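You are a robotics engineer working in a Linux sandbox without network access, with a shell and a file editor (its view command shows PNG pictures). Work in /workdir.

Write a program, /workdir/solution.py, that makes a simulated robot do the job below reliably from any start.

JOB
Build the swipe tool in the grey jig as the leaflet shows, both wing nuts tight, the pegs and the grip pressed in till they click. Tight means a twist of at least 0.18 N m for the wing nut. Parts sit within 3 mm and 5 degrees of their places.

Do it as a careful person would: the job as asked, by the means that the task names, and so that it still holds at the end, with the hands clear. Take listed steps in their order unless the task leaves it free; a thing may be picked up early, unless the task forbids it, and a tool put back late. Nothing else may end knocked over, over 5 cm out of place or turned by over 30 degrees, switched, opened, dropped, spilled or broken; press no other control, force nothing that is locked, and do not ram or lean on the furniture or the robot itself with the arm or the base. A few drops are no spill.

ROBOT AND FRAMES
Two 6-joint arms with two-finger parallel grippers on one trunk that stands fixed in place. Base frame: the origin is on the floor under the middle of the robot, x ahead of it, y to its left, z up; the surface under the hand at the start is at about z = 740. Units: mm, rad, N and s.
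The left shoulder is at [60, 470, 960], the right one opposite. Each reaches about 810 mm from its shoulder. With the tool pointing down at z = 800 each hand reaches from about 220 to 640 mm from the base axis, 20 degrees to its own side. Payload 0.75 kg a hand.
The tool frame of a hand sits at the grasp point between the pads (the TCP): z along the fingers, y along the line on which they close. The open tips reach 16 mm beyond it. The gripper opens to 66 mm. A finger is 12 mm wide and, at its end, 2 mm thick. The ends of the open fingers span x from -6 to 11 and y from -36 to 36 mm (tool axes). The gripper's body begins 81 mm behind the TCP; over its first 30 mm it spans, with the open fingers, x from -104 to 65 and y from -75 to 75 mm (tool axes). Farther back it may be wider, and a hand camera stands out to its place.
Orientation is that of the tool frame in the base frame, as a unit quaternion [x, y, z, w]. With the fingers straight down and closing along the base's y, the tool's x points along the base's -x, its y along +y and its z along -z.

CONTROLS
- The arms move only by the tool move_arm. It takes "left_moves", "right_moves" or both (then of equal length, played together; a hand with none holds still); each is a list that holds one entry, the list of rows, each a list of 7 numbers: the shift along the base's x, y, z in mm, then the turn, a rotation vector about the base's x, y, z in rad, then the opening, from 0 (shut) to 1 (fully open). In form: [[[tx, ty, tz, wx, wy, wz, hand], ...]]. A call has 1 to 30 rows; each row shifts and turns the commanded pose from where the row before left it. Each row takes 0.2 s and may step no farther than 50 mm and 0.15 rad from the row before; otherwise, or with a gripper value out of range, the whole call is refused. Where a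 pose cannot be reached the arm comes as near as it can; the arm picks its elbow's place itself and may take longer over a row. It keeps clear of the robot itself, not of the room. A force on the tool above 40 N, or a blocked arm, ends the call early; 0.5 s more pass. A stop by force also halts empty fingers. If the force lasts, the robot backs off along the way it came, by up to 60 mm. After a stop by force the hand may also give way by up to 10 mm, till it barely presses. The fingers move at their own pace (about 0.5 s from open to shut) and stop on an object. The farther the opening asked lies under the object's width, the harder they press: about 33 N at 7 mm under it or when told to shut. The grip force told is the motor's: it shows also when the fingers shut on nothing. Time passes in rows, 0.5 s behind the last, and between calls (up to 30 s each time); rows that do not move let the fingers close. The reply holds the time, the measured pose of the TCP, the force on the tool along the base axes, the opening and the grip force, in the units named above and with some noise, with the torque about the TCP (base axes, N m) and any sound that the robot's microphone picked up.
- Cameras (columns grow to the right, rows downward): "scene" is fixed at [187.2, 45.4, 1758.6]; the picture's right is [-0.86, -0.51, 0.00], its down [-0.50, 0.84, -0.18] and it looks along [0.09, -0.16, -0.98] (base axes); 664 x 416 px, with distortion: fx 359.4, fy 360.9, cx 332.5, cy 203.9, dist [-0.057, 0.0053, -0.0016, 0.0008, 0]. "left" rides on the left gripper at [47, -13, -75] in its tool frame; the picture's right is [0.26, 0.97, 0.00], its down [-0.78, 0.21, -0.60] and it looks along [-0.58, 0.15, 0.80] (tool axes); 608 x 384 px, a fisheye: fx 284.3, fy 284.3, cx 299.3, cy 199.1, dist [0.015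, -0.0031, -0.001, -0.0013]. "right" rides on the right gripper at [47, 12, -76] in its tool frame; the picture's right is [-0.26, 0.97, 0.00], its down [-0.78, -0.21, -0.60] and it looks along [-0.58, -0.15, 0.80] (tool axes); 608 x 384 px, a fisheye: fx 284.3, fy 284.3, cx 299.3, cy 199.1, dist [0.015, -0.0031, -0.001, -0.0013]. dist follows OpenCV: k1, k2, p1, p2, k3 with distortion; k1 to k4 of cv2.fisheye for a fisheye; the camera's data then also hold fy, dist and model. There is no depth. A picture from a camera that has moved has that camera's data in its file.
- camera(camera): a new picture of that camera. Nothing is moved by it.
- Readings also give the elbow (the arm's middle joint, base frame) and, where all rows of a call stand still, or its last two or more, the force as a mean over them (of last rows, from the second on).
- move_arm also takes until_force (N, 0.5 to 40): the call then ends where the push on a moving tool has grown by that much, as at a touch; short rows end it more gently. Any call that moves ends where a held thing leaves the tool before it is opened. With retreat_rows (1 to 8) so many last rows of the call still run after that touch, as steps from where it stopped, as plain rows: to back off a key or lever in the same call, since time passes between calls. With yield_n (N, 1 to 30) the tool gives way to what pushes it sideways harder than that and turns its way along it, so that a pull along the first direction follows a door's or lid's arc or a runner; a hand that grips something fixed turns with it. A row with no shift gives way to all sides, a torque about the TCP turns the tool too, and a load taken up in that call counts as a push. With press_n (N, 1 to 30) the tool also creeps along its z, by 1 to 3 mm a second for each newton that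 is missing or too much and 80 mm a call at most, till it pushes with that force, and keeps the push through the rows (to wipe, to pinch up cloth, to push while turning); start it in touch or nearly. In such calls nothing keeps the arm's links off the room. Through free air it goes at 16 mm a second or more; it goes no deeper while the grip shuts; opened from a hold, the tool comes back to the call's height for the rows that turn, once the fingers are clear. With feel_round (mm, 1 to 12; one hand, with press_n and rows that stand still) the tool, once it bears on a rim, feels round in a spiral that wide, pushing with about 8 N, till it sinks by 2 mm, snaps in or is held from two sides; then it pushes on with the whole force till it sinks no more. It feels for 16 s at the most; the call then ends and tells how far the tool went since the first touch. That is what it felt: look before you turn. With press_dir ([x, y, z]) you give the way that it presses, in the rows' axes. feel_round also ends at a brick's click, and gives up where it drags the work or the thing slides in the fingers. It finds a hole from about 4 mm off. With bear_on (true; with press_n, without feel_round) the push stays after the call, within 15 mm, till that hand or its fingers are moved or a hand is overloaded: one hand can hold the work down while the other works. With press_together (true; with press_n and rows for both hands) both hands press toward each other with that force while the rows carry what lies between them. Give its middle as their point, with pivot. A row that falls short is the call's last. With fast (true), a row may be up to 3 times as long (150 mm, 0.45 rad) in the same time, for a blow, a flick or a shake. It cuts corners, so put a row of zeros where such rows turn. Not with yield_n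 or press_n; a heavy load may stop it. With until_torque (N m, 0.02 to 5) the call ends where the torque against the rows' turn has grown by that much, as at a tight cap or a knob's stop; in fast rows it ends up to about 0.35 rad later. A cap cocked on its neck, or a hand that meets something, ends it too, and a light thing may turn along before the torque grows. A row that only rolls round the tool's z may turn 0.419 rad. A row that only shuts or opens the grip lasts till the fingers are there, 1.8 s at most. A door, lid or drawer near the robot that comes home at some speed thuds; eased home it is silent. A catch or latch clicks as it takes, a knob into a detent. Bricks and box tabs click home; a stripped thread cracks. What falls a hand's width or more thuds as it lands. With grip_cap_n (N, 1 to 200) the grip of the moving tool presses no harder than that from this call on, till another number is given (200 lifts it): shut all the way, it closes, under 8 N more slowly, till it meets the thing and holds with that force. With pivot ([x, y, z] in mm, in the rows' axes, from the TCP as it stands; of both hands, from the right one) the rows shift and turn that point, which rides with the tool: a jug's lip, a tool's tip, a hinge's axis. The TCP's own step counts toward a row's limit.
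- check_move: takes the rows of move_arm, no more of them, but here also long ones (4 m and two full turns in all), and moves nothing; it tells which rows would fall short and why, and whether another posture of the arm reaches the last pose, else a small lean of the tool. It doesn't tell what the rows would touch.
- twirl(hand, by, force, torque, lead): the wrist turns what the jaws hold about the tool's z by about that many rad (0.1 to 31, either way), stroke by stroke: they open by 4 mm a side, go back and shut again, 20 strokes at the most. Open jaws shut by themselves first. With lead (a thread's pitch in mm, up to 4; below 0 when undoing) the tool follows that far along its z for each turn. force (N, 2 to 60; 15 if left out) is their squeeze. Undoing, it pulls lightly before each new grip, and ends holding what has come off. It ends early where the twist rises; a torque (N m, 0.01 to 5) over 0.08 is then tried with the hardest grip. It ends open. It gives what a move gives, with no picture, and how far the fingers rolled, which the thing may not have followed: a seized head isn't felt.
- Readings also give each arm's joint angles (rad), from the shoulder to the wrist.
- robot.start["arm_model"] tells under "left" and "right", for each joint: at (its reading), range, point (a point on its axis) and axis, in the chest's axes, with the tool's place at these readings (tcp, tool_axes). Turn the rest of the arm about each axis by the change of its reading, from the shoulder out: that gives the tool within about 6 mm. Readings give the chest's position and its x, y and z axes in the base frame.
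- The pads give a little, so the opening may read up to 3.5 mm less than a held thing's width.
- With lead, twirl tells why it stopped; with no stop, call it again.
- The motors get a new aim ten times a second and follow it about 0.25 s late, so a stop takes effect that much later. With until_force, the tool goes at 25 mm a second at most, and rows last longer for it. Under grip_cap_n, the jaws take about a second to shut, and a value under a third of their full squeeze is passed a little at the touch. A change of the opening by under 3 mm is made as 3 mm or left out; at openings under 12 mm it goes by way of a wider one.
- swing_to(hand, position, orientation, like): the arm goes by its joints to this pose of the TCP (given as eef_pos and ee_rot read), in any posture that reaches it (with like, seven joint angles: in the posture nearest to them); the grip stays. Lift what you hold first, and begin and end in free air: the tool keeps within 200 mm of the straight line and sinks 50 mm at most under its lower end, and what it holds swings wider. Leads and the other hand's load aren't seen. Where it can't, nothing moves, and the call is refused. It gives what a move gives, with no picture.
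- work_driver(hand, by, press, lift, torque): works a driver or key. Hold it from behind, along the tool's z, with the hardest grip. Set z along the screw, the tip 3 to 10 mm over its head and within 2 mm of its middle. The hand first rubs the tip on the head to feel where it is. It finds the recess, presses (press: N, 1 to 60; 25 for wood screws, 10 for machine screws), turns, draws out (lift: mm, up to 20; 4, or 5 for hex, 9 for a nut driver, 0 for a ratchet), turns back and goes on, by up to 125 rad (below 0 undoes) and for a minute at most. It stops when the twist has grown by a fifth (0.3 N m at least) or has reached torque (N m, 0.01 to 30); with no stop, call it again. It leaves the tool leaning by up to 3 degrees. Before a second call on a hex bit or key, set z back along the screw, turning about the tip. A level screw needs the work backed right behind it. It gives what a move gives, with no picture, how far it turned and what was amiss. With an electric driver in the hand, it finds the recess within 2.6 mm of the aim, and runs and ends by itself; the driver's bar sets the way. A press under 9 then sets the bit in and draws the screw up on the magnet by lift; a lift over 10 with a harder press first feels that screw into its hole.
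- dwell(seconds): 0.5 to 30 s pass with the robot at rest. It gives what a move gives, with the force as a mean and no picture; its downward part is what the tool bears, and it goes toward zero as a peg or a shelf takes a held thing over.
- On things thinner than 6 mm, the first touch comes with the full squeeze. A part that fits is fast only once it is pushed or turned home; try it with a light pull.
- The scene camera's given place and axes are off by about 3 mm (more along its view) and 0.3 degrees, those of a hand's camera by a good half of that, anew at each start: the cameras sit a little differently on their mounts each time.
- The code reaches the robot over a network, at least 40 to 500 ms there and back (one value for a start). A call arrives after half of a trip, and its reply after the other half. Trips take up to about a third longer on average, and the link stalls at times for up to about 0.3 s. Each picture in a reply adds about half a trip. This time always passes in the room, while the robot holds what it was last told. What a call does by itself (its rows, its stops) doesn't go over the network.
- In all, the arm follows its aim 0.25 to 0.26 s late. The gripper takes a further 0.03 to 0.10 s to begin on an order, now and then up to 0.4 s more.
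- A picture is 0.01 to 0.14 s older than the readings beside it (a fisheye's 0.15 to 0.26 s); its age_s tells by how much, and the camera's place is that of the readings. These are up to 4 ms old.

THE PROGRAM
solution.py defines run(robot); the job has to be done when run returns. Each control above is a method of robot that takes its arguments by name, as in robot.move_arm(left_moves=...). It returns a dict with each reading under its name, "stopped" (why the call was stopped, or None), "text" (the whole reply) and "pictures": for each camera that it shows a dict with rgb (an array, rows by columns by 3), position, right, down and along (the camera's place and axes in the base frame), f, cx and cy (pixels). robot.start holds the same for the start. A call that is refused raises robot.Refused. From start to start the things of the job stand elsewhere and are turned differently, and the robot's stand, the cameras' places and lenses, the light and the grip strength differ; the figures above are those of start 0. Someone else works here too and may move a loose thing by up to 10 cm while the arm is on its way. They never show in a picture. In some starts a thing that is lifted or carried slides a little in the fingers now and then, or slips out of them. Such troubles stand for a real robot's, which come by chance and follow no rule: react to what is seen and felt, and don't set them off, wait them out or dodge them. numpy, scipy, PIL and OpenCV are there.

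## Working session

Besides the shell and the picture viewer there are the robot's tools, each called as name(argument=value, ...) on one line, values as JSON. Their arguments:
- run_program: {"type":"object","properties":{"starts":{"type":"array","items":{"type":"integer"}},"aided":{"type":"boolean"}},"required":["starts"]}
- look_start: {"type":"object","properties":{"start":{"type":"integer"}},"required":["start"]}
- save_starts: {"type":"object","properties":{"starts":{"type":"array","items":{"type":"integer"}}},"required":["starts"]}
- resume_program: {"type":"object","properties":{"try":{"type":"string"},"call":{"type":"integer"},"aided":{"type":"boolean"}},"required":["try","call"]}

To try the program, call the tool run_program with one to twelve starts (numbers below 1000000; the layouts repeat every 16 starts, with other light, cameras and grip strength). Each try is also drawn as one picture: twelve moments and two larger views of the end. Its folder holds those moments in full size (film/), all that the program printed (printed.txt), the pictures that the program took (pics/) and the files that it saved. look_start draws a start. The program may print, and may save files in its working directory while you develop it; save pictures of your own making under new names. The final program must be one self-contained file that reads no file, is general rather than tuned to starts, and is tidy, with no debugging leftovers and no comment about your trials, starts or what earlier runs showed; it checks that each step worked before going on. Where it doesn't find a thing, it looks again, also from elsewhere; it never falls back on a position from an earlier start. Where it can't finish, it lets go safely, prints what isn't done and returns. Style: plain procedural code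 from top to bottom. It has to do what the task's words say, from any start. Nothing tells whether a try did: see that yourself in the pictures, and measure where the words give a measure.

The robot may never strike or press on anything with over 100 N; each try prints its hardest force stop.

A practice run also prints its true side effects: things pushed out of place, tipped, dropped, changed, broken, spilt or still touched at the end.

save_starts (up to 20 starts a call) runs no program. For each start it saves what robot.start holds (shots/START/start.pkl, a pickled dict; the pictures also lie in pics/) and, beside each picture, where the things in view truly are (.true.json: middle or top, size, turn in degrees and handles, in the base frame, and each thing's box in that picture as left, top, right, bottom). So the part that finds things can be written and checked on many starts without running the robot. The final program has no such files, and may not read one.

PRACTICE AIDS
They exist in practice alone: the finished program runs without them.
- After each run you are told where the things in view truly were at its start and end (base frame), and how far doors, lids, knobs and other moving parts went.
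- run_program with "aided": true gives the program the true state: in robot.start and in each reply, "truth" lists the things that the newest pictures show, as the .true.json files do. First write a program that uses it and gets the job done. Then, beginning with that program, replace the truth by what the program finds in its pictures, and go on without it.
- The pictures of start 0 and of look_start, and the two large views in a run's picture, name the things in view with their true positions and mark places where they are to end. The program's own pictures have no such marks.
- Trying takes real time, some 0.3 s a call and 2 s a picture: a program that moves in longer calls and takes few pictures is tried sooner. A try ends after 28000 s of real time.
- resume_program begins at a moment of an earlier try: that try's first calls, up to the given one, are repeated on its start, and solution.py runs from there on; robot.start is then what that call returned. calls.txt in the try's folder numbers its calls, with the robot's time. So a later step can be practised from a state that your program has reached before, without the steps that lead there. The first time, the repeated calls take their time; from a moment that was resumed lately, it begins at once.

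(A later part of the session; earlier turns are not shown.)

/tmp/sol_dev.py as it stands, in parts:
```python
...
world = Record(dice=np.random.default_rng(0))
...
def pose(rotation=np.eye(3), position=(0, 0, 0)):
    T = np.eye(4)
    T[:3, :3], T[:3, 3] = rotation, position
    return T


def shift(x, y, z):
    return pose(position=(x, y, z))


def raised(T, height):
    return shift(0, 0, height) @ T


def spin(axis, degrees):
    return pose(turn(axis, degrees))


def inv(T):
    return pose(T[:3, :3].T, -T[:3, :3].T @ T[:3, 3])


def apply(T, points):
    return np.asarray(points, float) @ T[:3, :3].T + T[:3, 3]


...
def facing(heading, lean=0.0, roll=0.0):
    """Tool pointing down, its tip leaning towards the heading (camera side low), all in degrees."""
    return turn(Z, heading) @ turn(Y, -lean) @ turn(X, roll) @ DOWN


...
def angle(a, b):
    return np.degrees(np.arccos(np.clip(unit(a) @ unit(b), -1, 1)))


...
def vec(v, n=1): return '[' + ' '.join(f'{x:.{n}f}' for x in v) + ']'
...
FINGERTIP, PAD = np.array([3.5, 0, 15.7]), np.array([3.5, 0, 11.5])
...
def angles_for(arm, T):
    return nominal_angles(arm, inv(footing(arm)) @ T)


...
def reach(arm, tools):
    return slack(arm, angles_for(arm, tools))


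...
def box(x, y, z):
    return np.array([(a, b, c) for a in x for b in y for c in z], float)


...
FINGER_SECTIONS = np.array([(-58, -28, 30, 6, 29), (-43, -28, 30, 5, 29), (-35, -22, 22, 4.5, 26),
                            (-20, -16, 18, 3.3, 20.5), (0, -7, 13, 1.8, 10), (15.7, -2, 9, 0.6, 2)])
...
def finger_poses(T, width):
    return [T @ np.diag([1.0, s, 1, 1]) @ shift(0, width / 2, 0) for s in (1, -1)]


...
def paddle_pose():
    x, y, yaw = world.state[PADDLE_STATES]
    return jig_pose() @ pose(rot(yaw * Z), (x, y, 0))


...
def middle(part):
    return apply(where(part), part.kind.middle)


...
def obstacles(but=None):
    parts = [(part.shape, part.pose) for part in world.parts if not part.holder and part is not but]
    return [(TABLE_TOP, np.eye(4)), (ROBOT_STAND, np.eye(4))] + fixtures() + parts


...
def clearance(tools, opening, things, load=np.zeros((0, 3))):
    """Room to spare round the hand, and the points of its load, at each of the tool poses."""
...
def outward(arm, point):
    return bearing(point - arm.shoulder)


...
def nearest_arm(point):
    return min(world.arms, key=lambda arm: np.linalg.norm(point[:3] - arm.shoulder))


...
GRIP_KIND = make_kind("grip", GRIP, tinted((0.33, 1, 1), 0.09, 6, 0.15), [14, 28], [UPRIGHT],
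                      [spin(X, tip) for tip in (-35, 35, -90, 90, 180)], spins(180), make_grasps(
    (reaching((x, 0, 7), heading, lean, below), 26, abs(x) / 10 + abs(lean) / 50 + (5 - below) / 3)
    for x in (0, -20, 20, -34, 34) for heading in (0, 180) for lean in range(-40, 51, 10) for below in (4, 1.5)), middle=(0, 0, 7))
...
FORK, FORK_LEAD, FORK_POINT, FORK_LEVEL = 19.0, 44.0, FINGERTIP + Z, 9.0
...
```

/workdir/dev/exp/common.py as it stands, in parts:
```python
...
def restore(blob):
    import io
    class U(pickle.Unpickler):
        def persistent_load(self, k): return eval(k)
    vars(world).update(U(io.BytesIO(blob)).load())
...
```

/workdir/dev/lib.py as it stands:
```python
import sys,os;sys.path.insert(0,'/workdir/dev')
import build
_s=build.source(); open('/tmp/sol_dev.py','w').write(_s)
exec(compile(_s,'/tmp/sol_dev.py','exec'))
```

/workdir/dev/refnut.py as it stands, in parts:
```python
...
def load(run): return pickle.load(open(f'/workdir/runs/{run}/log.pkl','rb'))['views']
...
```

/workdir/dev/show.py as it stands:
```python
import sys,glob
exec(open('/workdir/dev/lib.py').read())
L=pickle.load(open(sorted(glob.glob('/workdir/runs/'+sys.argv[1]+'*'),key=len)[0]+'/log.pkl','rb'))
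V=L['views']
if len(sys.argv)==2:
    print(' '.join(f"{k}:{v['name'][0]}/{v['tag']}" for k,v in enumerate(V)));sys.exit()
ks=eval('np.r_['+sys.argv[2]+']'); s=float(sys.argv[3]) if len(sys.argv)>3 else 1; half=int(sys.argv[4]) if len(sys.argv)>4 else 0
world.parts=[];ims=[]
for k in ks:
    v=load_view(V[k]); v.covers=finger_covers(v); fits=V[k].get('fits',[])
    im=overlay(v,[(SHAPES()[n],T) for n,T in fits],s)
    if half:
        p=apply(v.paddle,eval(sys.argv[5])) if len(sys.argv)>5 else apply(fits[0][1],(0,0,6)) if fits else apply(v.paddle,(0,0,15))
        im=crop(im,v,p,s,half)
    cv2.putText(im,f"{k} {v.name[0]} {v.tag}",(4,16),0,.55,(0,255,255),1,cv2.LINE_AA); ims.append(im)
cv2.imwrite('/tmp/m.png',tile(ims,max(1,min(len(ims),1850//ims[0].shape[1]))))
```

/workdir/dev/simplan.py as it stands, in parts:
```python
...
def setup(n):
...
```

```bash
cd /workdir/runs; grep -v '^         ~\|checkpoint\|push \|restart\|felt\|over release' 036_start82/debug.txt | sed -n '/#2347/,$p' | grep 'plan\|width\|put\|Trying\|locate.*n 3' | sed -e 's/belief//; s/  */ /g' | cut -c1-120 | head -64; cat /workdir/dev/simfork.py
```

```text
#2347 v329 locate grip r [23 -147 -8] n 3 2.40 (0.29 5.5 0.84) moved [-0 -0 0] tilt 36 true[-1 1 -0] tilt 34
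#2347 v329 plan r cost 19.5 loose lean 20>37 at [-4 -5 16] stage [-100 -62 6]
 width 0.0 of 41.2
Trying again: the fingers have not got the grip properly.
#2367 v333 locate grip r [23 -147 -8] n 3 1.79 (0.27 5.0 0.86) moved [2 -0 2] tilt 3 true[-1 0 0] tilt 0
#2367 v333 plan r cost 10.8 loose lean 10>10 at [1 -0 12] stage [-100 -62 6]
 width 21.1 of 26.3
 put [ 3.15 5.02 9.4 1.01 -1.1 -0.09]
#2396 v337 locate grip r [-97 -57 15] n 3 0.92 (0.11 2.2 0.56) moved [-2 -3 7] tilt 40 true[-5 2 -11] tilt 88
#2426 v352 locate grip r [-105 -57 9] n 3 2.14 (0.26 5.7 0.78) moved [0 -0 -0] tilt 88 true[-1 0 1] tilt 88
#2426 v352 plan r cost 25.0 loose lean 0>0 at [1 -9 7] stage [-100 -62 9]
 width 13.0 of 30.4
 put [-0.55 0.21 -0.49 -0.32 0.07 0.22]
#2457 v356 locate grip r [-101 -62 8] n 3 1.99 (0.24 5.3 0.76) moved [0 0 0] tilt 88 true[-1 -0 -0] tilt 89
#2457 v356 plan r cost 25.0 loose lean 0>0 at [1 -9 7] stage [-100 -63 8]
 width 13.1 of 30.4
 put [-0.38 1. -0.06 0.29 0.01 0.44]
#2485 v360 locate grip r [-101 -62 8] n 3 1.89 (0.23 5.0 0.76) moved [0 -0 0] tilt 89 true[-1 0 -0] tilt 90
#2485 v360 plan r cost 25.0 loose lean 0>0 at [1 -9 7] stage [-100 -63 8]
 width 13.1 of 30.2
 put [-0.2 0.06 -0.4 0.1 -0.49 -0.24]
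#2512 v364 locate grip r [-101 -62 8] n 3 1.89 (0.23 5.0 0.76) moved [0 0 0] tilt 89 true[-1 -0 -0] tilt 90
#2512 v364 plan r cost 25.0 loose lean 0>0 at [1 -9 7] stage [-100 -63 8]
 width 13.0 of 30.2
 put [ 0.12 0.62 -0.41 0.23 -0.11 -0. ]
#2540 v368 locate grip r [-100 -62 8] n 3 1.90 (0.23 5.1 0.76) moved [-0 0 0] tilt 89 true[-0 0 -0] tilt 90
#2540 v368 plan r cost 25.0 loose lean 0>0 at [1 -9 7] stage [-100 -63 8]
 width 13.1 of 30.3
 put [ 1.39 -0.29 -2.22 0.19 -0.53 -0.4 ]
#2573 v372 locate grip r [-99 -63 6] n 3 2.04 (0.24 5.4 0.80) moved [0 -1 -2] tilt 90 true[-1 0 0] tilt 90
#2573 v372 plan r cost 25.2 loose lean 0>0 at [0 -5 7] stage [-100 -63 4]
 width 13.0 of 30.0
 put [-0.56 -0.17 -0.96 -0.24 0.07 -0.05]
#2602 v376 locate grip r [-101 -63 3] n 3 1.99 (0.27 6.0 0.75) moved [1 -0 1] tilt 90 true[-1 0 0] tilt 90
#2602 v376 plan r cost 25.1 loose lean 0>0 at [0 5 7] stage [-100 -63 4]
 width 13.0 of 30.0
 put [ 0.55 0.31 -0.33 0.16 -0.24 -0.06]
#2630 v380 locate grip r [-100 -62 4] n 3 2.10 (0.27 6.0 0.77) moved [-0 0 0] tilt 90 true[-1 -0 0] tilt 90
#2630 v380 plan r cost 25.1 loose lean 0>0 at [0 5 7] stage [-100 -63 4]
 width 13.0 of 30.0
 put [-0.69 -0.63 -0.45 0.05 0.14 0.43]
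#2657 v384 locate grip r [-101 -63 4] n 3 2.03 (0.27 6.0 0.76) moved [0 -0 0] tilt 90 true[-0 -0 -0] tilt 90
#2657 v384 plan r cost 25.1 loose lean 0>0 at [0 5 7] stage [-100 -63 4]
Trying again: the right arm falls short.
#2672 v387 locate grip r [-101 -64 4] n 3 2.12 (0.26 5.9 0.77) moved [0 -0 -0] tilt 90 true[-0 -0 0] tilt 90
#2672 v387 plan r cost 25.0 loose lean 0>0 at [0 5 7] stage [-100 -63 4]
 width 13.1 of 30.0
 put [ 0.12 1.37 -0.6 0.58 -0.39 0.34]
#2697 v391 locate grip r [-100 -61 3] n 3 2.04 (0.26 5.8 0.76) moved [-0 0 1] tilt 89 true[-1 0 -0] tilt 90
#2697 v391 plan r cost 25.2 loose lean 0>0 at [0 5 7] stage [-100 -63 4]
 width 13.0 of 30.1
 put [-0.19 0.41 -0.13 0.13 -0.48 0.93]
#2722 v395 locate grip r [-101 -62 4] n 3 1.98 (0.27 6.1 0.75) moved [0 -0 0] tilt 89 true[-1 -1 -0] tilt 90
#2722 v395 plan r cost 25.3 loose lean 0>0 at [0 5 7] stage [-100 -63 4]
 width 13.0 of 30.1
 put [-0.62 1.02 -0.2 0.41 -0.23 0.57]
#2749 v399 locate grip r [-101 -62 4] n 3 2.18 (0.27 6.0 0.78) moved [0 0 -0] tilt 89 true[-0 -1 0] tilt 90
#2749 v399 plan r cost 25.3 loose lean 0>0 at [0 5 7] stage [-100 -63 4]
 width 13.0 of 30.1
 put [-1.42 -0.91 0.03 -0.1 0.01 0.08]
#2776 v403 locate grip r [-102 -63 4] n 3 1.95 (0.27 5.9 0.74) moved [0 -0 -0] tilt 89 true[-0 -0 0] tilt 90
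#2776 v403 plan r cost 25.2 loose lean 0>0 at [0 5 7] stage [-100 -63 4]
 width 13.0 of 30.0
 put [ 0.85 0.06 -0.61 0.29 -0.17 0.04]
exec(open('/workdir/dev/lib.py').read())
S=FINGER_SECTIONS.copy(); S[-1]=(15.8,-2,9,0.3,2.3)
def section(z):
    x0,x1,y0,y1=[np.interp(z,S[:,0],c) for c in S.T[1:]]
    return box(np.linspace(x0,x1,9),(y0,(y0+y1)/2,y1),(z,))
P=np.vstack([section(z) for z in np.arange(15.8,-10,-1.5)])
prof=np.array(((5.5,1.4),(13.6,5.5),(16,12.3),(15.1,18),(10.1,18),(5.5,8.1)))
H=ConvexHull(prof).equations
def evaluate(lean,opening,hc,d,cx=3.5):
    R=facing(0,lean); clear=[];grip=[];both=[]
    for roll in range(0,360,15):
        T=pose(R,hc*Z)@spin(Z,roll)@shift(-cx,0,-(15.8-d))
        e=[]
        for F in finger_poses(T,opening):
            p=apply(F,P); r=np.hypot(p[:,0],p[:,1]); z=p[:,2]
            cyl=lambda R0,top: np.hypot((r-R0).clip(0),(z-top).clip(0))+np.minimum(np.maximum(r-R0,z-top),0)
            clear.append(min(cyl(6.85,8.1).min(),cyl(3.5,13.5).min(),z.min()))
            # how far the finger could shift before it lets the wing by
            inside=-(np.c_[r,z]@H[:,:2].T+H[:,2])
            outer=H[:,0]>-0.2
            e.append(inside[:,outer].min(1)[inside.min(1)>-0.1].max(initial=-1))
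        grip.append(max(e)); both.append(min(e))
    return min(clear),min(grip),min(both)
if __name__=='__main__':
  for lean in (0,8,15,22,28,32):
    rows=[]
    for opening in (11,13,15,17,19,21):
        best=max(((min(c,g-1.5)+0.2*b,hc,d,c,g,b) for hc in np.arange(6,17,1.) for d in np.arange(-2,9,1.) for c,g,b in [evaluate(lean,opening,hc,d)] if lean or d==0))
        print(lean,opening,'hc %.0f d %.0f clear %.1f grip %.1f both %.1f'%best[1:])
```

```bash
cd /workdir/runs; grep -v '^         ~\|checkpoint\|push \|felt\|over release' 036_start91/debug.txt | grep 'plan\|Trying\|==\|over down\|stroke' | sed -e 's/worst/w/; s/ tq.*//; s/stroke //; s/idle.*span//; s/  */ /g; s/over down err 0.0//; s/ F \[.*true/ t/' | awk '/^#[0-9]* v[0-9]* [lr] lean/{printf "%s%s:%s ", $3,$5,$8; next} {print}' | cut -c1-400 | head -90
```

```text
#212 v96 == sheet [-95 291 -0] loose 
#212 v96 plan l cost 2.6 lean 45>45 at [16 1 2] final
#244 v101  [-0.5 -0.3 18.3] tilt 0.7 yaw -0.4 t[-1 -1 -0] tilt 0
#254 v104 == sheet [17 -1 2] engaged h 3.7 
#260 v107 == rubber strip [-80 233 -0] loose 
#260 v107 plan l cost 1.7 lean 35>35 at [0 -0 2] final
#296 v112  [-0.5 0.4 18.8] tilt 0.3 yaw 0.0 t[-1 -0 -0] tilt 4
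#306 v115 == rubber strip [-1 1 4] engaged h 2.2 
#312 v118 == clamp bar [-67 182 2] loose 
#312 v118 plan l cost 1.5 lean 35>35 at [-0 -1 2] final
#343 v123  [-0.4 0.1 18.8] tilt 0.9 yaw -0.1 t[-1 1 0] tilt 1
#354 v126 == clamp bar [-0 1 8] engaged h 4.8 
#362 v129 == first wing nut [88 -76 -14] loose 
#362 v129 plan r cost 17.1 loose lean 40>40 at [-4 -0 9] stage [-69 -62 -2]
#392 v133 == first wing nut [-70 -73 -0] loose 
#392 v133 plan r cost 0.7 lean 30>30 at [0 0 13] final
#413 v138  [-0.3 0.2 18.8] tilt 0.5 yaw 29.9 t[-1 1 0] tilt 1
#423 v141 == first wing nut [0 -36 26] engaged h 16.7 
r28:196/230 r28:80/265 r28:60/250 r28:80/245 r28:215/215 r28:80/300 r28:275/275 r28:80/270 r28:60/265 r28:80/255 r28:200/220 r28:60/260 r28:60/255 r28:60/250 r28:60/245 r28:220/225 r28:100/310 r28:60/270 Trying again: stopped in row 5 (right hand): the held thing left the tool.
#770 v171 == first wing nut [0 -36 24] engaged h 14.6 
r28:60/250 r28:80/245 r28:160/210 r28:60/290 r28:290/290 r28:100/225 r32:300/300 r28:80/270 r28:60/255 r28:80/250 r28:180/220 r28:60/280 r28:160/270 r28:160/280 r28:280/285 r28:180/225 r28:80/295 r28:60/280 r28:80/275 r28:180/265 r28:60/250 r28:80/245 r28:140/210 r28:100/310 r28:80/275 r28:60/260 r28:100/250 r28:100/190 r28:100/308 r28:80/285 r28:60/280 r28:60/275 r28:100/275 r28:60/245 r28:100/23
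#1480 v226 == first wing nut [-0 -36 20] engaged h 11.2 
r28:140/210 r28:96/310 r28:72/110 r28:72/113 r28:84/250 r28:60/110 r28:72/109 #1608 v236 == first wing nut [-0 -36 20] engaged h 10.6 fast
#1614 v239 == second wing nut [-210 -92 -14] loose 
#1614 v239 plan r cost 8.4 loose lean 0>55 at [-2 -0 9] stage [-99 62 2]
#1641 v243 == second wing nut [-110 57 -0] loose 
#1641 v243 plan l cost 0.6 lean 25>25 at [0 0 13] final
#1671 v248  [-0.5 -0.4 19.0] tilt 1.1 yaw -59.5 t[-0 -0 -1] tilt 1
#1681 v251 == second wing nut [0 36 26] engaged h 16.8 
l20:230/230 l20:220/220 l20:230/230 l20:225/225 l20:220/220 l20:225/225 l20:160/225 l20:80/295 l20:260/260 l20:225/225 l20:225/225 l20:225/225 l20:225/225 l20:72/230 #2006 v271 == second wing nut [0 36 20] engaged h 10.8 fast
#2020 v277 == first peg [34 -315 -14] loose 
#2020 v277 plan r cost 6.6 lean 1>0 at [0 0 14] stage [-99 -62 -2]
#2047 v282 == first peg [-100 -63 -2] loose 
#2047 v282 plan r cost 2.5 lean 30>60 at [0 0 14] final
#2069 v287  [1.1 1.0 9.0] tilt 0.9 yaw 69.9 t[-1 -0 0] tilt 1
#2095 v290  [1.3 1.1 -1.2] tilt 0.8 yaw 69.7 t[-0 -0 1] tilt 0
#2104 v293 == first peg [0 -82 11] engaged h -0.4 fast
#2234 v356 == second peg [-172 -402 -14] loose 
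#2234 v356 plan r cost 7.0 lean 1>0 at [0 0 14] stage [-100 -62 -2]
#2270 v361 == second peg [-101 -62 -2] loose 
#2277 v364 plan l cost 2.2 lean 34>55 at [0 0 14] final
#2310 v369  [-0.7 2.2 -0.5] tilt 9.4 yaw -69.9 t[-0 -2 1] tilt 0
#2319 v372 == second peg [0 82 11] engaged h -0.4 fast
#2326 v375 == grip [-100 -325 -4] loose 
#2326 v375 plan r cost 1.7 lean 26>30 at [-1 0 9] final
#2355 v380  [-0.7 0.0 0.4] tilt 0.2 yaw 0.2 t[-0 0 1] tilt 0
#2364 v383 == grip [-90 0 7] engaged h 0.5 fast
```

```bash
cd /workdir/dev; cat > /tmp/t.py <<'E'
exec(open('/workdir/dev/simplan.py').read().split("if __name__")[0])
s=pickle.load(open('/workdir/shots/2/start.pkl','rb'))
print(np.round(s['arm_model']['right']['range'],2).tolist())
for n in (2,10,4,3,1,5,8):
    setup(n)
    a=world.arms[1]
    if n==2: print(a.upper,a.fore,a.hand)
    for y in (-36,36):
        p=apply(paddle_pose(),(0,y,20)); arm=nearest_arm(p); out=[]
        for lean in range(0,37,4):
            T=pose(facing(outward(arm,p),lean),p)@shift(*-FORK_POINT)
            q=[angles_for(arm,pose(facing(outward(arm,p),lean),p)@spin(Z,r)@shift(*-FORK_POINT)) for r in (0,180)]
            out.append(f'{lean}:{min(q[0][2],q[1][2]):.2f}')
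        print(n,y,arm.name,'%.0f'%np.linalg.norm((p-arm.shoulder)[:2]),' '.join(out))
E
python3 /tmp/t.py; python3 - <<'E'
import pickle,numpy as np,glob
for f in sorted(glob.glob('/workdir/runs/03[56]*/log.pkl')):
    L=pickle.load(open(f,'rb')); q=np.array([t['reading'][2] for t in L['trace']]); print(f[14:25],'min q2 read',np.sort(q)[[0,2,10,30]].round(2),'offs',L['state'][[2,26]].round(3))
E
```

```text
[[-3.05, 3.05], [-1.82, 1.22], [0.0, 0.0], [0.03, 3.11], [-3.05, 3.05], [-1.83, 2.2], [-3.05, 3.05]]
305.80747211276577 300.0278820376533 199.71775083852717
2 -36 right 645 0:0.00 4:0.00 8:0.00 12:0.15 16:0.47 20:0.65 24:0.78 28:0.89 32:0.99 36:1.08
2 36 right 687 0:0.00 4:0.00 8:0.00 12:0.00 16:0.00 20:0.00 24:0.20 28:0.47 32:0.63 36:0.76
10 -36 right 668 0:0.00 4:0.00 8:0.00 12:0.00 16:0.00 20:0.33 24:0.54 28:0.69 32:0.81 36:0.91
10 36 left 635 0:0.00 4:0.00 8:0.00 12:0.39 16:0.59 20:0.74 24:0.86 28:0.97 32:1.06 36:1.14
4 -36 right 604 0:0.00 4:0.41 8:0.61 12:0.75 16:0.88 20:0.99 24:1.08 28:1.17 32:1.24 36:1.31
4 36 right 649 0:0.00 4:0.00 8:0.00 12:0.00 16:0.40 20:0.60 24:0.74 28:0.86 32:0.96 36:1.05
3 -36 right 598 0:0.22 4:0.50 8:0.67 12:0.81 16:0.93 20:1.03 24:1.12 28:1.21 32:1.28 36:1.35
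3 36 left 633 0:0.00 4:0.00 8:0.00 12:0.43 16:0.62 20:0.76 24:0.88 28:0.98 32:1.07 36:1.15
1 -36 left 613 0:0.00 4:0.22 8:0.50 12:0.67 16:0.81 20:0.92 24:1.02 28:1.11 32:1.19 36:1.27
1 36 left 564 0:0.70 4:0.83 8:0.95 12:1.05 16:1.15 20:1.23 24:1.31 28:1.39 32:1.45 36:1.52
5 -36 right 534 0:0.95 4:1.05 8:1.15 12:1.24 16:1.32 20:1.40 24:1.47 28:1.54 32:1.60 36:1.66
5 36 right 579 0:0.54 4:0.71 8:0.84 12:0.95 16:1.06 20:1.15 24:1.23 28:1.31 32:1.38 36:1.45
8 -36 right 564 0:0.70 4:0.83 8:0.95 12:1.05 16:1.15 20:1.23 24:1.31 28:1.39 32:1.45 36:1.52
8 36 right 613 0:0.00 4:0.22 8:0.50 12:0.67 16:0.81 20:0.92 24:1.02 28:1.11 32:1.19 36:1.27
035_start64 min q2 read [0.47 0.53 0.55 0.63] offs [ 0.003 -0.003]
035_start66 min q2 read [0.13 0.26 0.47 0.5 ] offs [ 0.011 -0.007]
035_start72 min q2 read [0.41 0.42 0.46 0.49] offs [-0.012 -0.002]
035_start75 min q2 read [0.43 0.46 0.49 0.53] offs [-0.002  0.001]
036_start74 min q2 read [0.43 0.44 0.47 0.52] offs [ 0.004 -0.003]
036_start82 min q2 read [0.42 0.44 0.45 0.5 ] offs [ 0.008 -0.006]
036_start88 min q2 read [0.45 0.47 0.53 0.58] offs [-0.017 -0.001]
036_start91 min q2 read [0.45 0.45 0.47 0.5 ] offs [-0.003 -0.   ]
```

```bash
cd /workdir/dev; cat > simfork2.py <<'E'
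exec(open('/workdir/dev/lib.py').read())
S=FINGER_SECTIONS.copy(); S[-1]=(15.8,-2,9,0.3,2.3)
def section(z):
    x0,x1,y0,y1=[np.interp(z,S[:,0],c) for c in S.T[1:]]
    return np.vstack([box(np.linspace(x0,x1,9),(y0,),(z,)),box((x0,x1),np.linspace(y0,y1,4)[1:],(z,))])
P=np.vstack([section(z) for z in np.arange(15.8,-6,-1.5)])
prof=np.array(((5.5,1.4),(13.6,5.5),(16,12.3),(15.1,18),(10.1,18),(5.5,8.1)))
H=ConvexHull(prof).equations
ROLLS=np.arange(0,360,6)
def points(lean,opening):
    return np.array([[apply(F,P) for F in finger_poses(pose(facing(0,lean))@spin(Z,r)@shift(*-FORK_POINT),opening)] for r in ROLLS])
def analyse(pts,centre):
    """per roll and finger: how deep the finger reaches into the wing's swept ring (radial/vertical margin), azimuth of leading contact"""
    p=pts+centre; r=np.hypot(p[...,0],p[...,1]); z=p[...,2]
    cyl=lambda R0,top: np.hypot((r-R0).clip(0),(z-top).clip(0))+np.minimum(np.maximum(r-R0,z-top),0)
    clear=min(cyl(6.85,8.1).min(),cyl(3.5,13.5).min(),z.min())
    inside=-(np.stack([r,z],-1)@H[:,:2].T+H[:,2]).max(-1)
    return clear,inside.max(-1)
if __name__=='__main__':
  for lean in (0,12,20,24,28,32):
    for opening in (19,21,23,25):
        pts=points(lean,opening); best=None
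        for hc in np.arange(5,14,1.):
            for dx in np.arange(-1,5.1,1.):
                c,ins=analyse(pts,np.array([dx,0,hc]))
                v=min(c,ins.min())+.1*ins.min()+.1*c
                if best is None or v>best[0]: best=(v,hc,dx,c,ins.min(),ins.max(1).min())
        c,ins=analyse(pts,np.array([0,0,9]))
        print(lean,opening,'hc %.0f dx %.0f clear %.1f both %.1f one %.1f'%best[1:],'| now: clear %.1f both %.1f one %.1f'%(c,ins.min(),ins.max(1).min()))
E
python3 simfork2.py
```

```text
0 19 hc 10 dx 0 clear 4.1 both 4.0 one 4.0 | now: clear 3.5 both 3.9 one 3.9
0 21 hc 9 dx 0 clear 4.3 both 4.0 one 4.0 | now: clear 4.3 both 4.0 one 4.0
0 23 hc 11 dx 0 clear 6.2 both 3.8 one 3.8 | now: clear 5.3 both 3.8 one 3.8
0 25 hc 12 dx 0 clear 7.6 both 3.1 one 3.1 | now: clear 6.2 both 2.8 one 2.8
12 19 hc 9 dx -1 clear 3.5 both 3.6 one 3.8 | now: clear 2.9 both 3.7 one 4.0
12 21 hc 9 dx 0 clear 3.9 both 3.6 one 3.8 | now: clear 3.9 both 3.6 one 3.8
12 23 hc 9 dx 1 clear 3.9 both 3.5 one 3.5 | now: clear 4.9 both 2.6 one 3.8
12 25 hc 12 dx 0 clear 6.2 both 2.5 one 2.5 | now: clear 5.9 both 1.6 one 2.8
20 19 hc 9 dx -1 clear 3.4 both 2.8 one 3.1 | now: clear 2.7 both 3.5 one 3.9
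20 21 hc 10 dx 0 clear 3.6 both 3.0 one 3.4 | now: clear 3.6 both 2.9 one 3.3
20 23 hc 10 dx 1 clear 3.5 both 3.1 one 3.3 | now: clear 4.5 both 2.0 one 3.5
20 25 hc 10 dx 1 clear 4.5 both 2.3 one 2.8 | now: clear 4.5 both 1.0 one 2.8
24 19 hc 8 dx 0 clear 2.5 both 3.0 one 3.4 | now: clear 2.5 both 2.9 one 3.6
24 21 hc 9 dx 0 clear 3.4 both 2.6 one 3.1 | now: clear 3.4 both 2.6 one 3.1
24 23 hc 9 dx 1 clear 3.3 both 2.6 one 3.3 | now: clear 3.8 both 1.6 one 3.1
24 25 hc 9 dx 2 clear 3.2 both 2.2 one 2.4 | now: clear 3.4 both 0.7 one 2.8
28 19 hc 8 dx 0 clear 2.2 both 2.7 one 2.7 | now: clear 2.2 both 2.3 one 3.3
28 21 hc 9 dx 0 clear 3.1 both 2.4 one 2.5 | now: clear 3.1 both 2.4 one 2.5
28 23 hc 9 dx 1 clear 2.8 both 2.1 one 2.7 | now: clear 2.8 both 1.5 one 2.4
28 25 hc 9 dx 2 clear 2.4 both 2.0 one 2.2 | now: clear 2.4 both 0.5 one 2.2
32 19 hc 8 dx 0 clear 1.9 both 2.1 one 2.4 | now: clear 1.9 both 1.7 one 2.8
32 21 hc 9 dx 0 clear 2.4 both 1.8 one 1.9 | now: clear 2.4 both 1.8 one 1.9
32 23 hc 9 dx 1 clear 1.9 both 1.8 one 2.0 | now: clear 1.9 both 0.9 one 1.7
32 25 hc 9 dx 2 clear 1.4 both 1.5 one 1.6 | now: clear 1.4 both 0.1 one 1.5
```

```bash
cd /workdir/dev; ls /workdir/runs/036_start82/cp_* | tr '\n' ' ' | sed 's#/workdir/runs/036_start82/##g'; echo; cat > /tmp/t.py <<'E'
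exec(open('/workdir/dev/simplan.py').read().split("if __name__")[0])
def why(part):
    G=GRIP_KIND.grasps; tools=part.pose@G.poses
    print(' grip at',vec(apply(inv(paddle_pose()),middle(part)),0),'long',vec(part.pose[:3,0],2),'up',vec(part.pose[:3,2],2))
    for arm in world.arms:
        r=np.minimum(reach(arm,tools),reach(arm,raised(tools,30))+.05); ok=r>0
        if not ok.any(): print('  ',arm.name,'out of reach'); continue
        things=obstacles(part); C=np.array([clearance(tools[ok],36,[t]) for t in things]); k=C.min(0).argsort()[::-1][:2]
        names={id(v):n for n,v in globals().items() if n.isupper()}
        for j in k: print('  ',arm.name,ok.sum(),'reach %.2f'%r[ok][j],'pad',vec(apply(G.poses[ok][j],PAD),0),'lean %.0f'%angle(tools[ok][j][:3,2],-Z),[(names.get(id(things[i][0])),round(C[i,j],1)) for i in C[:,j].argsort()[:3]])
for n in (2,8,7,9,10):
    setup(n); print('L',n); why([p for p in world.parts if p.kind is GRIP_KIND][0])
for run in ('036_start82','036_start88'):
    restore(open(f'/workdir/runs/{run}/cp_s6.pkl','rb').read()); print(run); why([p for p in world.parts if p.kind is GRIP_KIND][0])
E
python3 /tmp/t.py; grep -n "stroke" /workdir/runs/036_start91/debug.txt | sed -n '55,66p' | cut -c1-150
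```

```text
cp_c164.pkl cp_c1657.pkl cp_c191.pkl cp_c2081.pkl cp_c2088.pkl cp_c2120.pkl cp_c2166.pkl cp_c2173.pkl cp_c2218.pkl cp_c2277.pkl cp_c2331.pkl cp_c2339.pkl cp_c2360.pkl cp_c2389.pkl cp_c2450.pkl cp_c246.pkl cp_c2478.pkl cp_c2505.pkl cp_c253.pkl cp_c2533.pkl cp_c2566.pkl cp_c2595.pkl cp_c2623.pkl cp_c2650.pkl cp_c2665.pkl cp_c2690.pkl cp_c2715.pkl cp_c2742.pkl cp_c2769.pkl cp_c2795.pkl cp_c282.pkl cp_c2820.pkl cp_c2835.pkl cp_c2865.pkl cp_c2892.pkl cp_c2920.pkl cp_c2935.pkl cp_c2951.pkl cp_c321.pkl cp_c329.pkl cp_c358.pkl cp_c397.pkl cp_c405.pkl cp_c432.pkl cp_c468.pkl cp_c768.pkl cp_c775.pkl cp_c879.pkl cp_s0.pkl cp_s1.pkl cp_s2.pkl cp_s3.pkl cp_s4.pkl cp_s5.pkl cp_s6.pkl cp_stock.pkl 
L 2
 grip at [23 -151 -7] long [1.00 0.05 0.00] up [0.03 -0.56 0.83]
   left out of reach
   right 86 reach 0.19 pad [-20 0 7] lean 34 [('BLOCK', np.float64(-6.5)), ('TABLE_TOP', np.float64(-1.0)), ('PLATE', np.float64(23.1))]
   right 86 reach 0.24 pad [-34 0 7] lean 34 [('BLOCK', np.float64(-6.5)), ('TABLE_TOP', np.float64(-1.0)), ('PLATE', np.float64(23.8))]
L 8
 grip at [61 64 -7] long [-0.17 0.98 0.00] up [0.55 0.10 0.83]
   left out of reach
   right out of reach
L 7
 grip at [172 -254 -5] long [0.57 -0.82 0.00] up [0.00 0.00 1.00]
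   left out of reach
   right out of reach
L 9
 grip at [152 -233 -5] long [-0.09 1.00 0.00] up [0.00 0.00 1.00]
   left out of reach
   right out of reach
L 10
 grip at [-214 -176 -5] long [0.88 -0.47 0.00] up [0.00 0.00 1.00]
   left 30 reach 0.13 pad [-37 0 12] lean 30 [('TABLE_TOP', np.float64(13.2)), ('ROBOT_STAND', np.float64(14.4)), ('JIG', np.float64(27.0))]
   left 30 reach 0.08 pad [-23 0 12] lean 30 [('TABLE_TOP', np.float64(13.2)), ('ROBOT_STAND', np.float64(26.8)), ('JIG', np.float64(27.0))]
   right 200 reach 0.54 pad [-34 0 10] lean 0 [('TABLE_TOP', np.float64(13.5)), ('ROBOT_STAND', np.float64(18.6)), ('JIG', np.float64(27.0))]
   right 200 reach 0.54 pad [-34 0 10] lean 0 [('TABLE_TOP', np.float64(13.5)), ('ROBOT_STAND', np.float64(27.0)), ('JIG', np.float64(27.0))]
036_start82
 grip at [23 -147 -8] long [1.00 0.04 -0.00] up [-0.02 0.57 0.82]
   left out of reach
   right 54 reach 0.16 pad [-36 0 11] lean 39 [('PEG', np.float64(-2.2)), ('JIG', np.float64(-1.6)), ('PLATE', np.float64(-0.9))]
   right 54 reach 0.18 pad [-36 0 11] lean 39 [('JIG', np.float64(-2.6)), ('PLATE', np.float64(-1.9)), ('TABLE_TOP', np.float64(0.5))]
036_start88
 grip at [63 64 -8] long [0.18 -0.98 -0.00] up [0.57 0.10 0.81]
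   left out of reach
   right out of reach
276:#1419 v219   stroke r lean 28 q2 0.76 idle 41 span 80/290 down 3 worst [1.6 7.1 3.5] tq -8 -6 -8 8
279:#1434 v220   stroke r lean 28 q2 0.76 idle 40 span 80/285 down 3 worst [0.6 5.4 1.7] tq 7 3 -9 -6
282:#1449 v221   stroke r lean 28 q2 0.73 idle 42 span 60/255 down 4 worst [0.6 6.5 2.0] tq 5 6 -6
285:#1464 v222   stroke r lean 28 q2 0.74 idle 38 span 80/245 down 3 worst [3.4 4.4 3.2] tq -5 10 15 18
292:#1493 v226   stroke r lean 28 q2 0.73 idle 39 span 140/210 down 3 worst [2.1 4.3 3.9] tq -1 0 11 6 7 -3 -3
295:#1511 v227   stroke r lean 28 q2 0.76 idle 41 span 96/310 down 3 worst [1.1 5.4 3.1] tq 16 7 19 11 -7 -5
298:#1528 v228   stroke r lean 28 q2 0.75 idle 40 span 72/110 down 3 worst [1.3 6.6 2.4] tq -10 12 5 15 -9 -8
301:#1547 v229   stroke r lean 28 q2 0.75 idle 43 span 72/113 down 5 worst [0.4 5.9 1.8] tq 13 -8 14 2 -4 4
304:#1563 v230   stroke r lean 28 q2 0.74 idle 39 span 84/250 down 3 worst [3.6 3.5 3.6] tq 11 -5 29 18 20
307:#1580 v231   stroke r lean 28 q2 0.73 idle 40 span 60/110 down 4 worst [2.5 3.6 4.1] tq 12 12 8 23 17
310:#1596 v232   stroke r lean 28 q2 0.72 idle 39 span 72/109 down 2 worst [2.7 1.8 3.7] tq -9 5 16 27 37 45
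343:#1699 v251   stroke l lean 20 q2 0.72 idle 39 span 230/230 down 3 worst [1.9 4.7 2.2] tq 5 -0 0 4 -1 1 12 6 10 -5 -1 -1
```

```bash
cd /workdir/dev; grep -v '^         ~\|checkpoint\|restart' /workdir/runs/036_start82/debug.txt | sed -n '/#2179 v294 plan/,/#2253 v313 ==/p' | cut -c1-150 | head -30; grep -v '^         ~\|checkpoint\|restart' /workdir/runs/036_start91/debug.txt | sed -n '/#2277 v364 plan/,/#2319/p' | grep -v push | cut -c1-150;  python3 show.py 036_start82 "295,296,297,298" 2 170
```

```text
#2179 v294 plan r cost 5.3  lean 30>60 at [0 0 14] final
#2184 v295   hover share 0.76 match 0.21  [0.0 0.2 0.1 0.1 0.1 -0.7] true[-2 0 0] tilt 90
   at grasp [ 1.12  0.37  0.69 -0.02 -0.38 -0.04]
   width 12.5 of 14
#2190 v296   hand 0.79 0.24 1.8 SLID [0.3 0.0 2.8 -1.5 -4.1 0.1]  true[-1 -0 2] tilt 90
#2192 v297   hand 0.96 0.31 2.2  [0.8 -0.1 -1.3 0.2 3.2 -0.3] cal true[-1 -0 0] tilt 2
#2196 v298   hand 0.80 0.33 2.4 SLID [-1.4 -0.8 5.8 0.3 3.4 -0.5] cal true[-8 -2 2] tilt 4
#2198 v298   over (0, 0) err 0.2 [-0.1 0.2 10.0] tilt 0.1 yaw 20.0 F [-8 -10 6] true[-8 -2 2] tilt 4
     push 4 [0.7 1.5 5.8] [-4 -5 8] 
     push 8 [0.7 1.6 5.5] [1 -1 11] 
     push 12 [0.6 2.1 5.2] [-0 1 14] 
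     push 16 [0.5 2.2 5.3] [1 -1 17] 
     push 20 [0.5 2.2 5.1] [4 4 19] 
     push 24 [0.4 2.3 5.0] [4 4 24] 
     push 28 [0.6 2.4 4.7] [8 8 26] 
     push 32 [0.1 2.3 4.5] [9 10 27] 
     push 36 [-5.5 -1.3 -9.3] [4 2 29] 
Trying again: stopped in row 2 (right hand): the force on the tool passed its limit at 43 N (the readings are from after the stop).
#2226 v301 locate peg l [-4 81 4] n 3 belief 0.48 (0.08 1.3 0.37) moved [-6 8 1] tilt 81 true[-58 -11 -6] tilt 90
#2253 v313 locate peg l [-69 76 -2] n 3 belief 2.64 (0.32 5.4 0.89) moved [0 0 -0] tilt 90 true[0 0 0] tilt 90
#2253 v313 == second peg [-69 76 -2] loose  
#2277 v364 plan l cost 2.2  lean 34>55 at [0 0 14] final
#2282 v365   hover share 0.91 match 0.40  [0.0 -0.2 -0.4 -0.0 -0.3 0.8] true[-1 0 0] tilt 90
   at grasp [ 0.06 -0.53  0.3  -0.25  0.1   0.09]
   width 12.3 of 14
#2288 v366   hand 1.00 0.41 2.9  [0.4 0.3 0.0 -0.2 0.6 0.3] cal true[-0 -0 0] tilt 90
#2290 v367   hand 0.84 0.27 1.9  [0.5 0.1 -0.1 0.0 1.0 -0.0] cal true[-0 0 0] tilt 1
#2294 v368   hand 0.96 0.35 2.5  [0.4 0.1 0.1 0.0 0.8 -0.0] cal true[-1 1 0] tilt 0
#2296 v368   over (0, 0) err 0.2 [0.2 0.0 10.0] tilt 0.2 yaw -69.9 F [-9 4 6] true[-0 0 1] tilt 1
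#2310 v369   hand 0.85 0.29 1.3 SLID [-2.6 0.1 -5.9 0.2 10.5 -0.3] cal true[-0 -2 1] tilt 0
#2310 v369   over down err 0.0 [-0.7 2.2 -0.5] tilt 9.4 yaw -69.9 F [-10 5 8] true[-0 -2 1] tilt 0
#2310 v369   over release err 0.0 [-0.7 2.2 -0.5] tilt 9.4 yaw -69.9 F [-10 5 8] true[-0 -2 1] tilt 0
#2319 v372 locate peg l [-0 83 10] n 3 belief 1.43 (0.24 2.7 0.74) moved [0 -1 0] tilt 1 true[-1 -0 0] tilt 0
```

View /tmp/m.png

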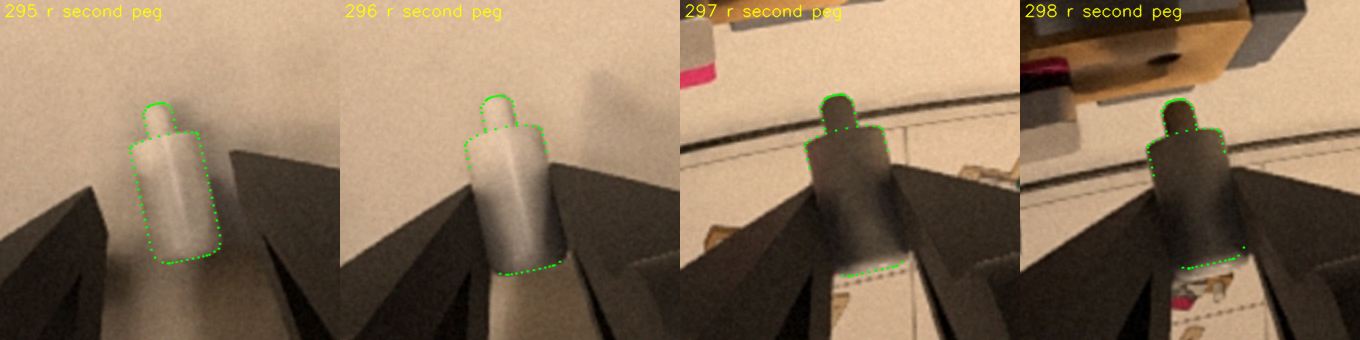

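```bash
cd /workdir/runs; for d in 03[0-6]_* 02[5-9]_*; do [ -f $d/debug.txt ] && awk -v d=$d '/ == /{k=$4" "$5} /  hand /{n++} /SLID|MOVED/{print d, k, $0} END{print d, "hand views", n}' $d/debug.txt; done | sed -e 's/_start/_/; s/  */ /g; s/#[0-9]* //; s/ cal//' | cut -c1-125 | grep -v 'hand views $'
```

```text
032_41 hand views 4
033_41 first peg v92 hand 0.11 -0.03 -0.2 [-0.1 -0.1 -0.2 0.0 0.2 -0.0] SLID 2.4 [5.1 -0.6 -0.6 -1.1 13.5 -0.2] true[-3 -4 2]
033_41 hand views 15
034_48 first peg v75 hand 0.64 0.24 1.8 [1.4 0.1 -0.0 -0.1 1.6 0.1] SLID 2.4 [1.3 0.0 1.6 1.4 -1.1 1.4] true[-2 -0 0] tilt 0
034_48 hand views 14
034_49 hand views 1
034_50 hand views 4
034_58 second peg v143 hand 0.41 0.17 1.5 [0.1 0.1 -0.5 -0.1 1.3 0.4] SLID 2.4 [-0.2 0.3 -1.9 0.6 10.4 0.1] true[-1 -0 1] til
034_58 second peg v149 hand 0.45 -0.00 -0.0 [0.4 0.0 0.2 -0.0 0.4 0.0] SLID 2.2 [-0.4 0.8 7.6 -0.3 0.6 0.4] true[-6 -2 1] til
034_58 second peg v168 hand 0.61 0.16 0.9 [0.6 0.0 0.2 0.0 -0.5 0.0] SLID 1.4 [2.2 0.2 -3.7 0.4 0.3 -1.6] true[-1 0 -1] tilt 
034_58 grip [-213 v176 hand 0.27 0.07 0.7 [-0.0 0.2 -0.0 -0.0 -0.1 -0.0] SLID 3.4 [-5.1 0.2 8.6 0.3 -2.4 -0.0] true[-0 -1 1] 
034_58 hand views 29
035_64 clamp bar v100 hand 0.82 0.31 4.1 SLID [0.6 0.0 -0.4 0.3 -1.1 0.5] true[-0 0 1] tilt 1
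035_64 hand views 37
035_66 first wing v201 hand 0.83 0.26 2.8 SLID [3.3 0.1 0.9 -0.6 12.1 0.0] true[-0 1 -0] tilt 15
035_66 first wing v202 hand 0.50 0.13 1.3 SLID [3.7 0.1 4.2 -2.5 27.4 5.3] true[-0 -1 4] tilt 11
035_66 first wing v301 hover share 0.69 match 0.26 MOVED [-2.1 5.0 0.2 -0.2 -0.9 -11.0] true[-0 0 0] tilt 118
035_66 first wing v346 hover share 0.56 match 0.08 MOVED [-2.9 -2.9 -0.1 0.7 0.8 -2.5] true[-97 -127 16] tilt 3
035_66 hand views 24
035_72 rubber strip v102 hand 0.60 0.29 3.2 SLID [1.0 0.4 -0.1 -1.1 10.3 -0.1] true[-0 0 1] tilt 9
035_72 rubber strip v109 hand 0.68 0.35 3.1 SLID [-0.8 -0.2 3.7 0.6 -4.7 0.0] true[0 0 2] tilt 1
035_72 first peg v201 hand 0.51 0.16 1.5 SLID [3.4 -0.3 3.4 1.0 14.6 -0.9] true[-4 -0 4] tilt 87
035_72 first peg v274 hand 0.41 0.14 1.3 SLID [-0.1 -0.6 3.3 0.2 13.9 -1.7] true[-1 -5 2] tilt 15
035_72 hand views 49
035_75 sheet [-95 v90 hand 0.81 0.34 4.5 SLID [-2.6 0.3 6.4 0.2 -5.0 0.9] true[0 -0 -1] tilt 4
035_75 hand views 15
036_74 hand views 22
036_82 second peg v296 hand 0.79 0.24 1.8 SLID [0.3 0.0 2.8 -1.5 -4.1 0.1] true[-1 -0 2] tilt 90
036_82 second peg v298 hand 0.80 0.33 2.4 SLID [-1.4 -0.8 5.8 0.3 3.4 -0.5] true[-8 -2 2] tilt 4
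036_82 hand views 38
036_88 sheet [-86 v76 hand 0.81 0.38 4.1 SLID [-1.6 0.0 5.4 0.6 0.4 0.6] true[-1 0 0] tilt 1
036_88 hand views 40
036_91 second peg v369 hand 0.85 0.29 1.3 SLID [-2.6 0.1 -5.9 0.2 10.5 -0.3] true[-0 -2 1] tilt 0
036_91 hand views 37
027_0 hand views 20
027_3 clamp bar v94 hand 0.68 0.18 2.4 [-0.0 0.5 0.5 -0.5 1.8 -0.3] SLID 4.0 [-1.8 0.4 2.9 0.3 -0.6 0.3] true[0 0 1] tilt 1
027_3 clamp bar v96 hand 0.90 0.24 2.9 [-0.3 0.2 0.2 -0.6 -0.1 -0.5] SLID 4.0 [1.1 -0.0 -1.0 -1.2 -0.6 -0.5] true[0 0 0] tilt
027_3 hand views 15
029_41 sheet [-107 v70 hand 0.57 0.19 2.4 [-0.8 -0.1 1.0 0.3 0.3 0.4] SLID 4.4 [-2.3 0.2 2.3 1.2 -0.2 0.3] true[-1 0 -0] tilt
029_41 clamp bar v91 hand 0.64 0.19 2.5 [-0.2 0.3 0.5 -0.5 2.5 0.1] SLID 4.4 [-2.2 0.3 3.1 -0.8 0.3 -0.7] true[-1 0 0] tilt 3
029_41 clamp bar v92 hand 0.63 0.20 2.8 [-0.7 0.2 1.0 -0.5 -0.7 -0.0] SLID 4.0 [-1.6 -0.1 4.0 0.6 -0.0 0.9] true[-0 1 1] tilt
029_41 first wing v110 hand 0.28 0.00 0.0 [0.4 -0.1 0.2 -0.1 -0.2 0.2] SLID 2.5 [1.7 0.7 -0.3 -1.1 0.5 2.4] true[-0 0 -1] til
029_41 first wing v124 hand 0.49 0.06 0.7 [-0.8 0.2 -0.4 0.1 -0.7 0.1] SLID 1.5 [0.3 0.0 -3.7 2.5 -4.7 0.2] true[-0 -1 -4] ti
029_41 first wing v127 hand 0.49 0.13 1.3 [-0.3 0.3 0.1 0.4 0.2 -0.0] SLID 2.0 [-1.0 0.5 1.5 1.9 0.5 1.0] true[-1 0 2] tilt 1
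029_41 first wing v227 hand 0.58 0.14 1.6 [0.5 0.0 0.2 0.3 2.6 -0.0] SLID 2.7 [1.8 -0.2 -0.2 1.7 9.5 2.3] true[-1 0 1] tilt 1
029_41 first wing v264 hand 0.58 0.10 1.1 [0.6 0.0 0.1 0.5 -0.5 -0.5] SLID 2.6 [-0.7 -0.7 3.5 0.9 -6.1 -2.7] true[-0 -1 1] ti
029_41 first wing v265 hand 0.34 0.04 0.4 [0.2 0.1 0.1 0.3 -0.5 -0.4] SLID 1.9 [-4.8 -0.0 1.9 0.3 -16.5 -1.2] true[-2 1 0] ti
029_41 first wing v266 hand 0.36 0.11 1.2 [0.1 0.1 -0.1 -0.1 0.6 0.1] SLID 2.2 [-1.1 0.6 1.4 -2.6 -10.8 0.5] true[-2 -1 1] ti
029_41 first wing v278 hand 0.52 0.05 0.5 [0.3 -0.2 0.2 -0.1 1.7 0.0] SLID 2.4 [1.5 0.3 3.4 -0.9 11.3 0.7] true[-0 -0 2] tilt
029_41 first wing v279 hand 0.38 0.07 0.7 [0.7 -0.1 0.1 0.2 -1.4 -0.1] SLID 2.3 [2.9 0.1 1.9 -2.0 15.2 -0.0] true[0 -1 4] til
029_41 hand views 54
```

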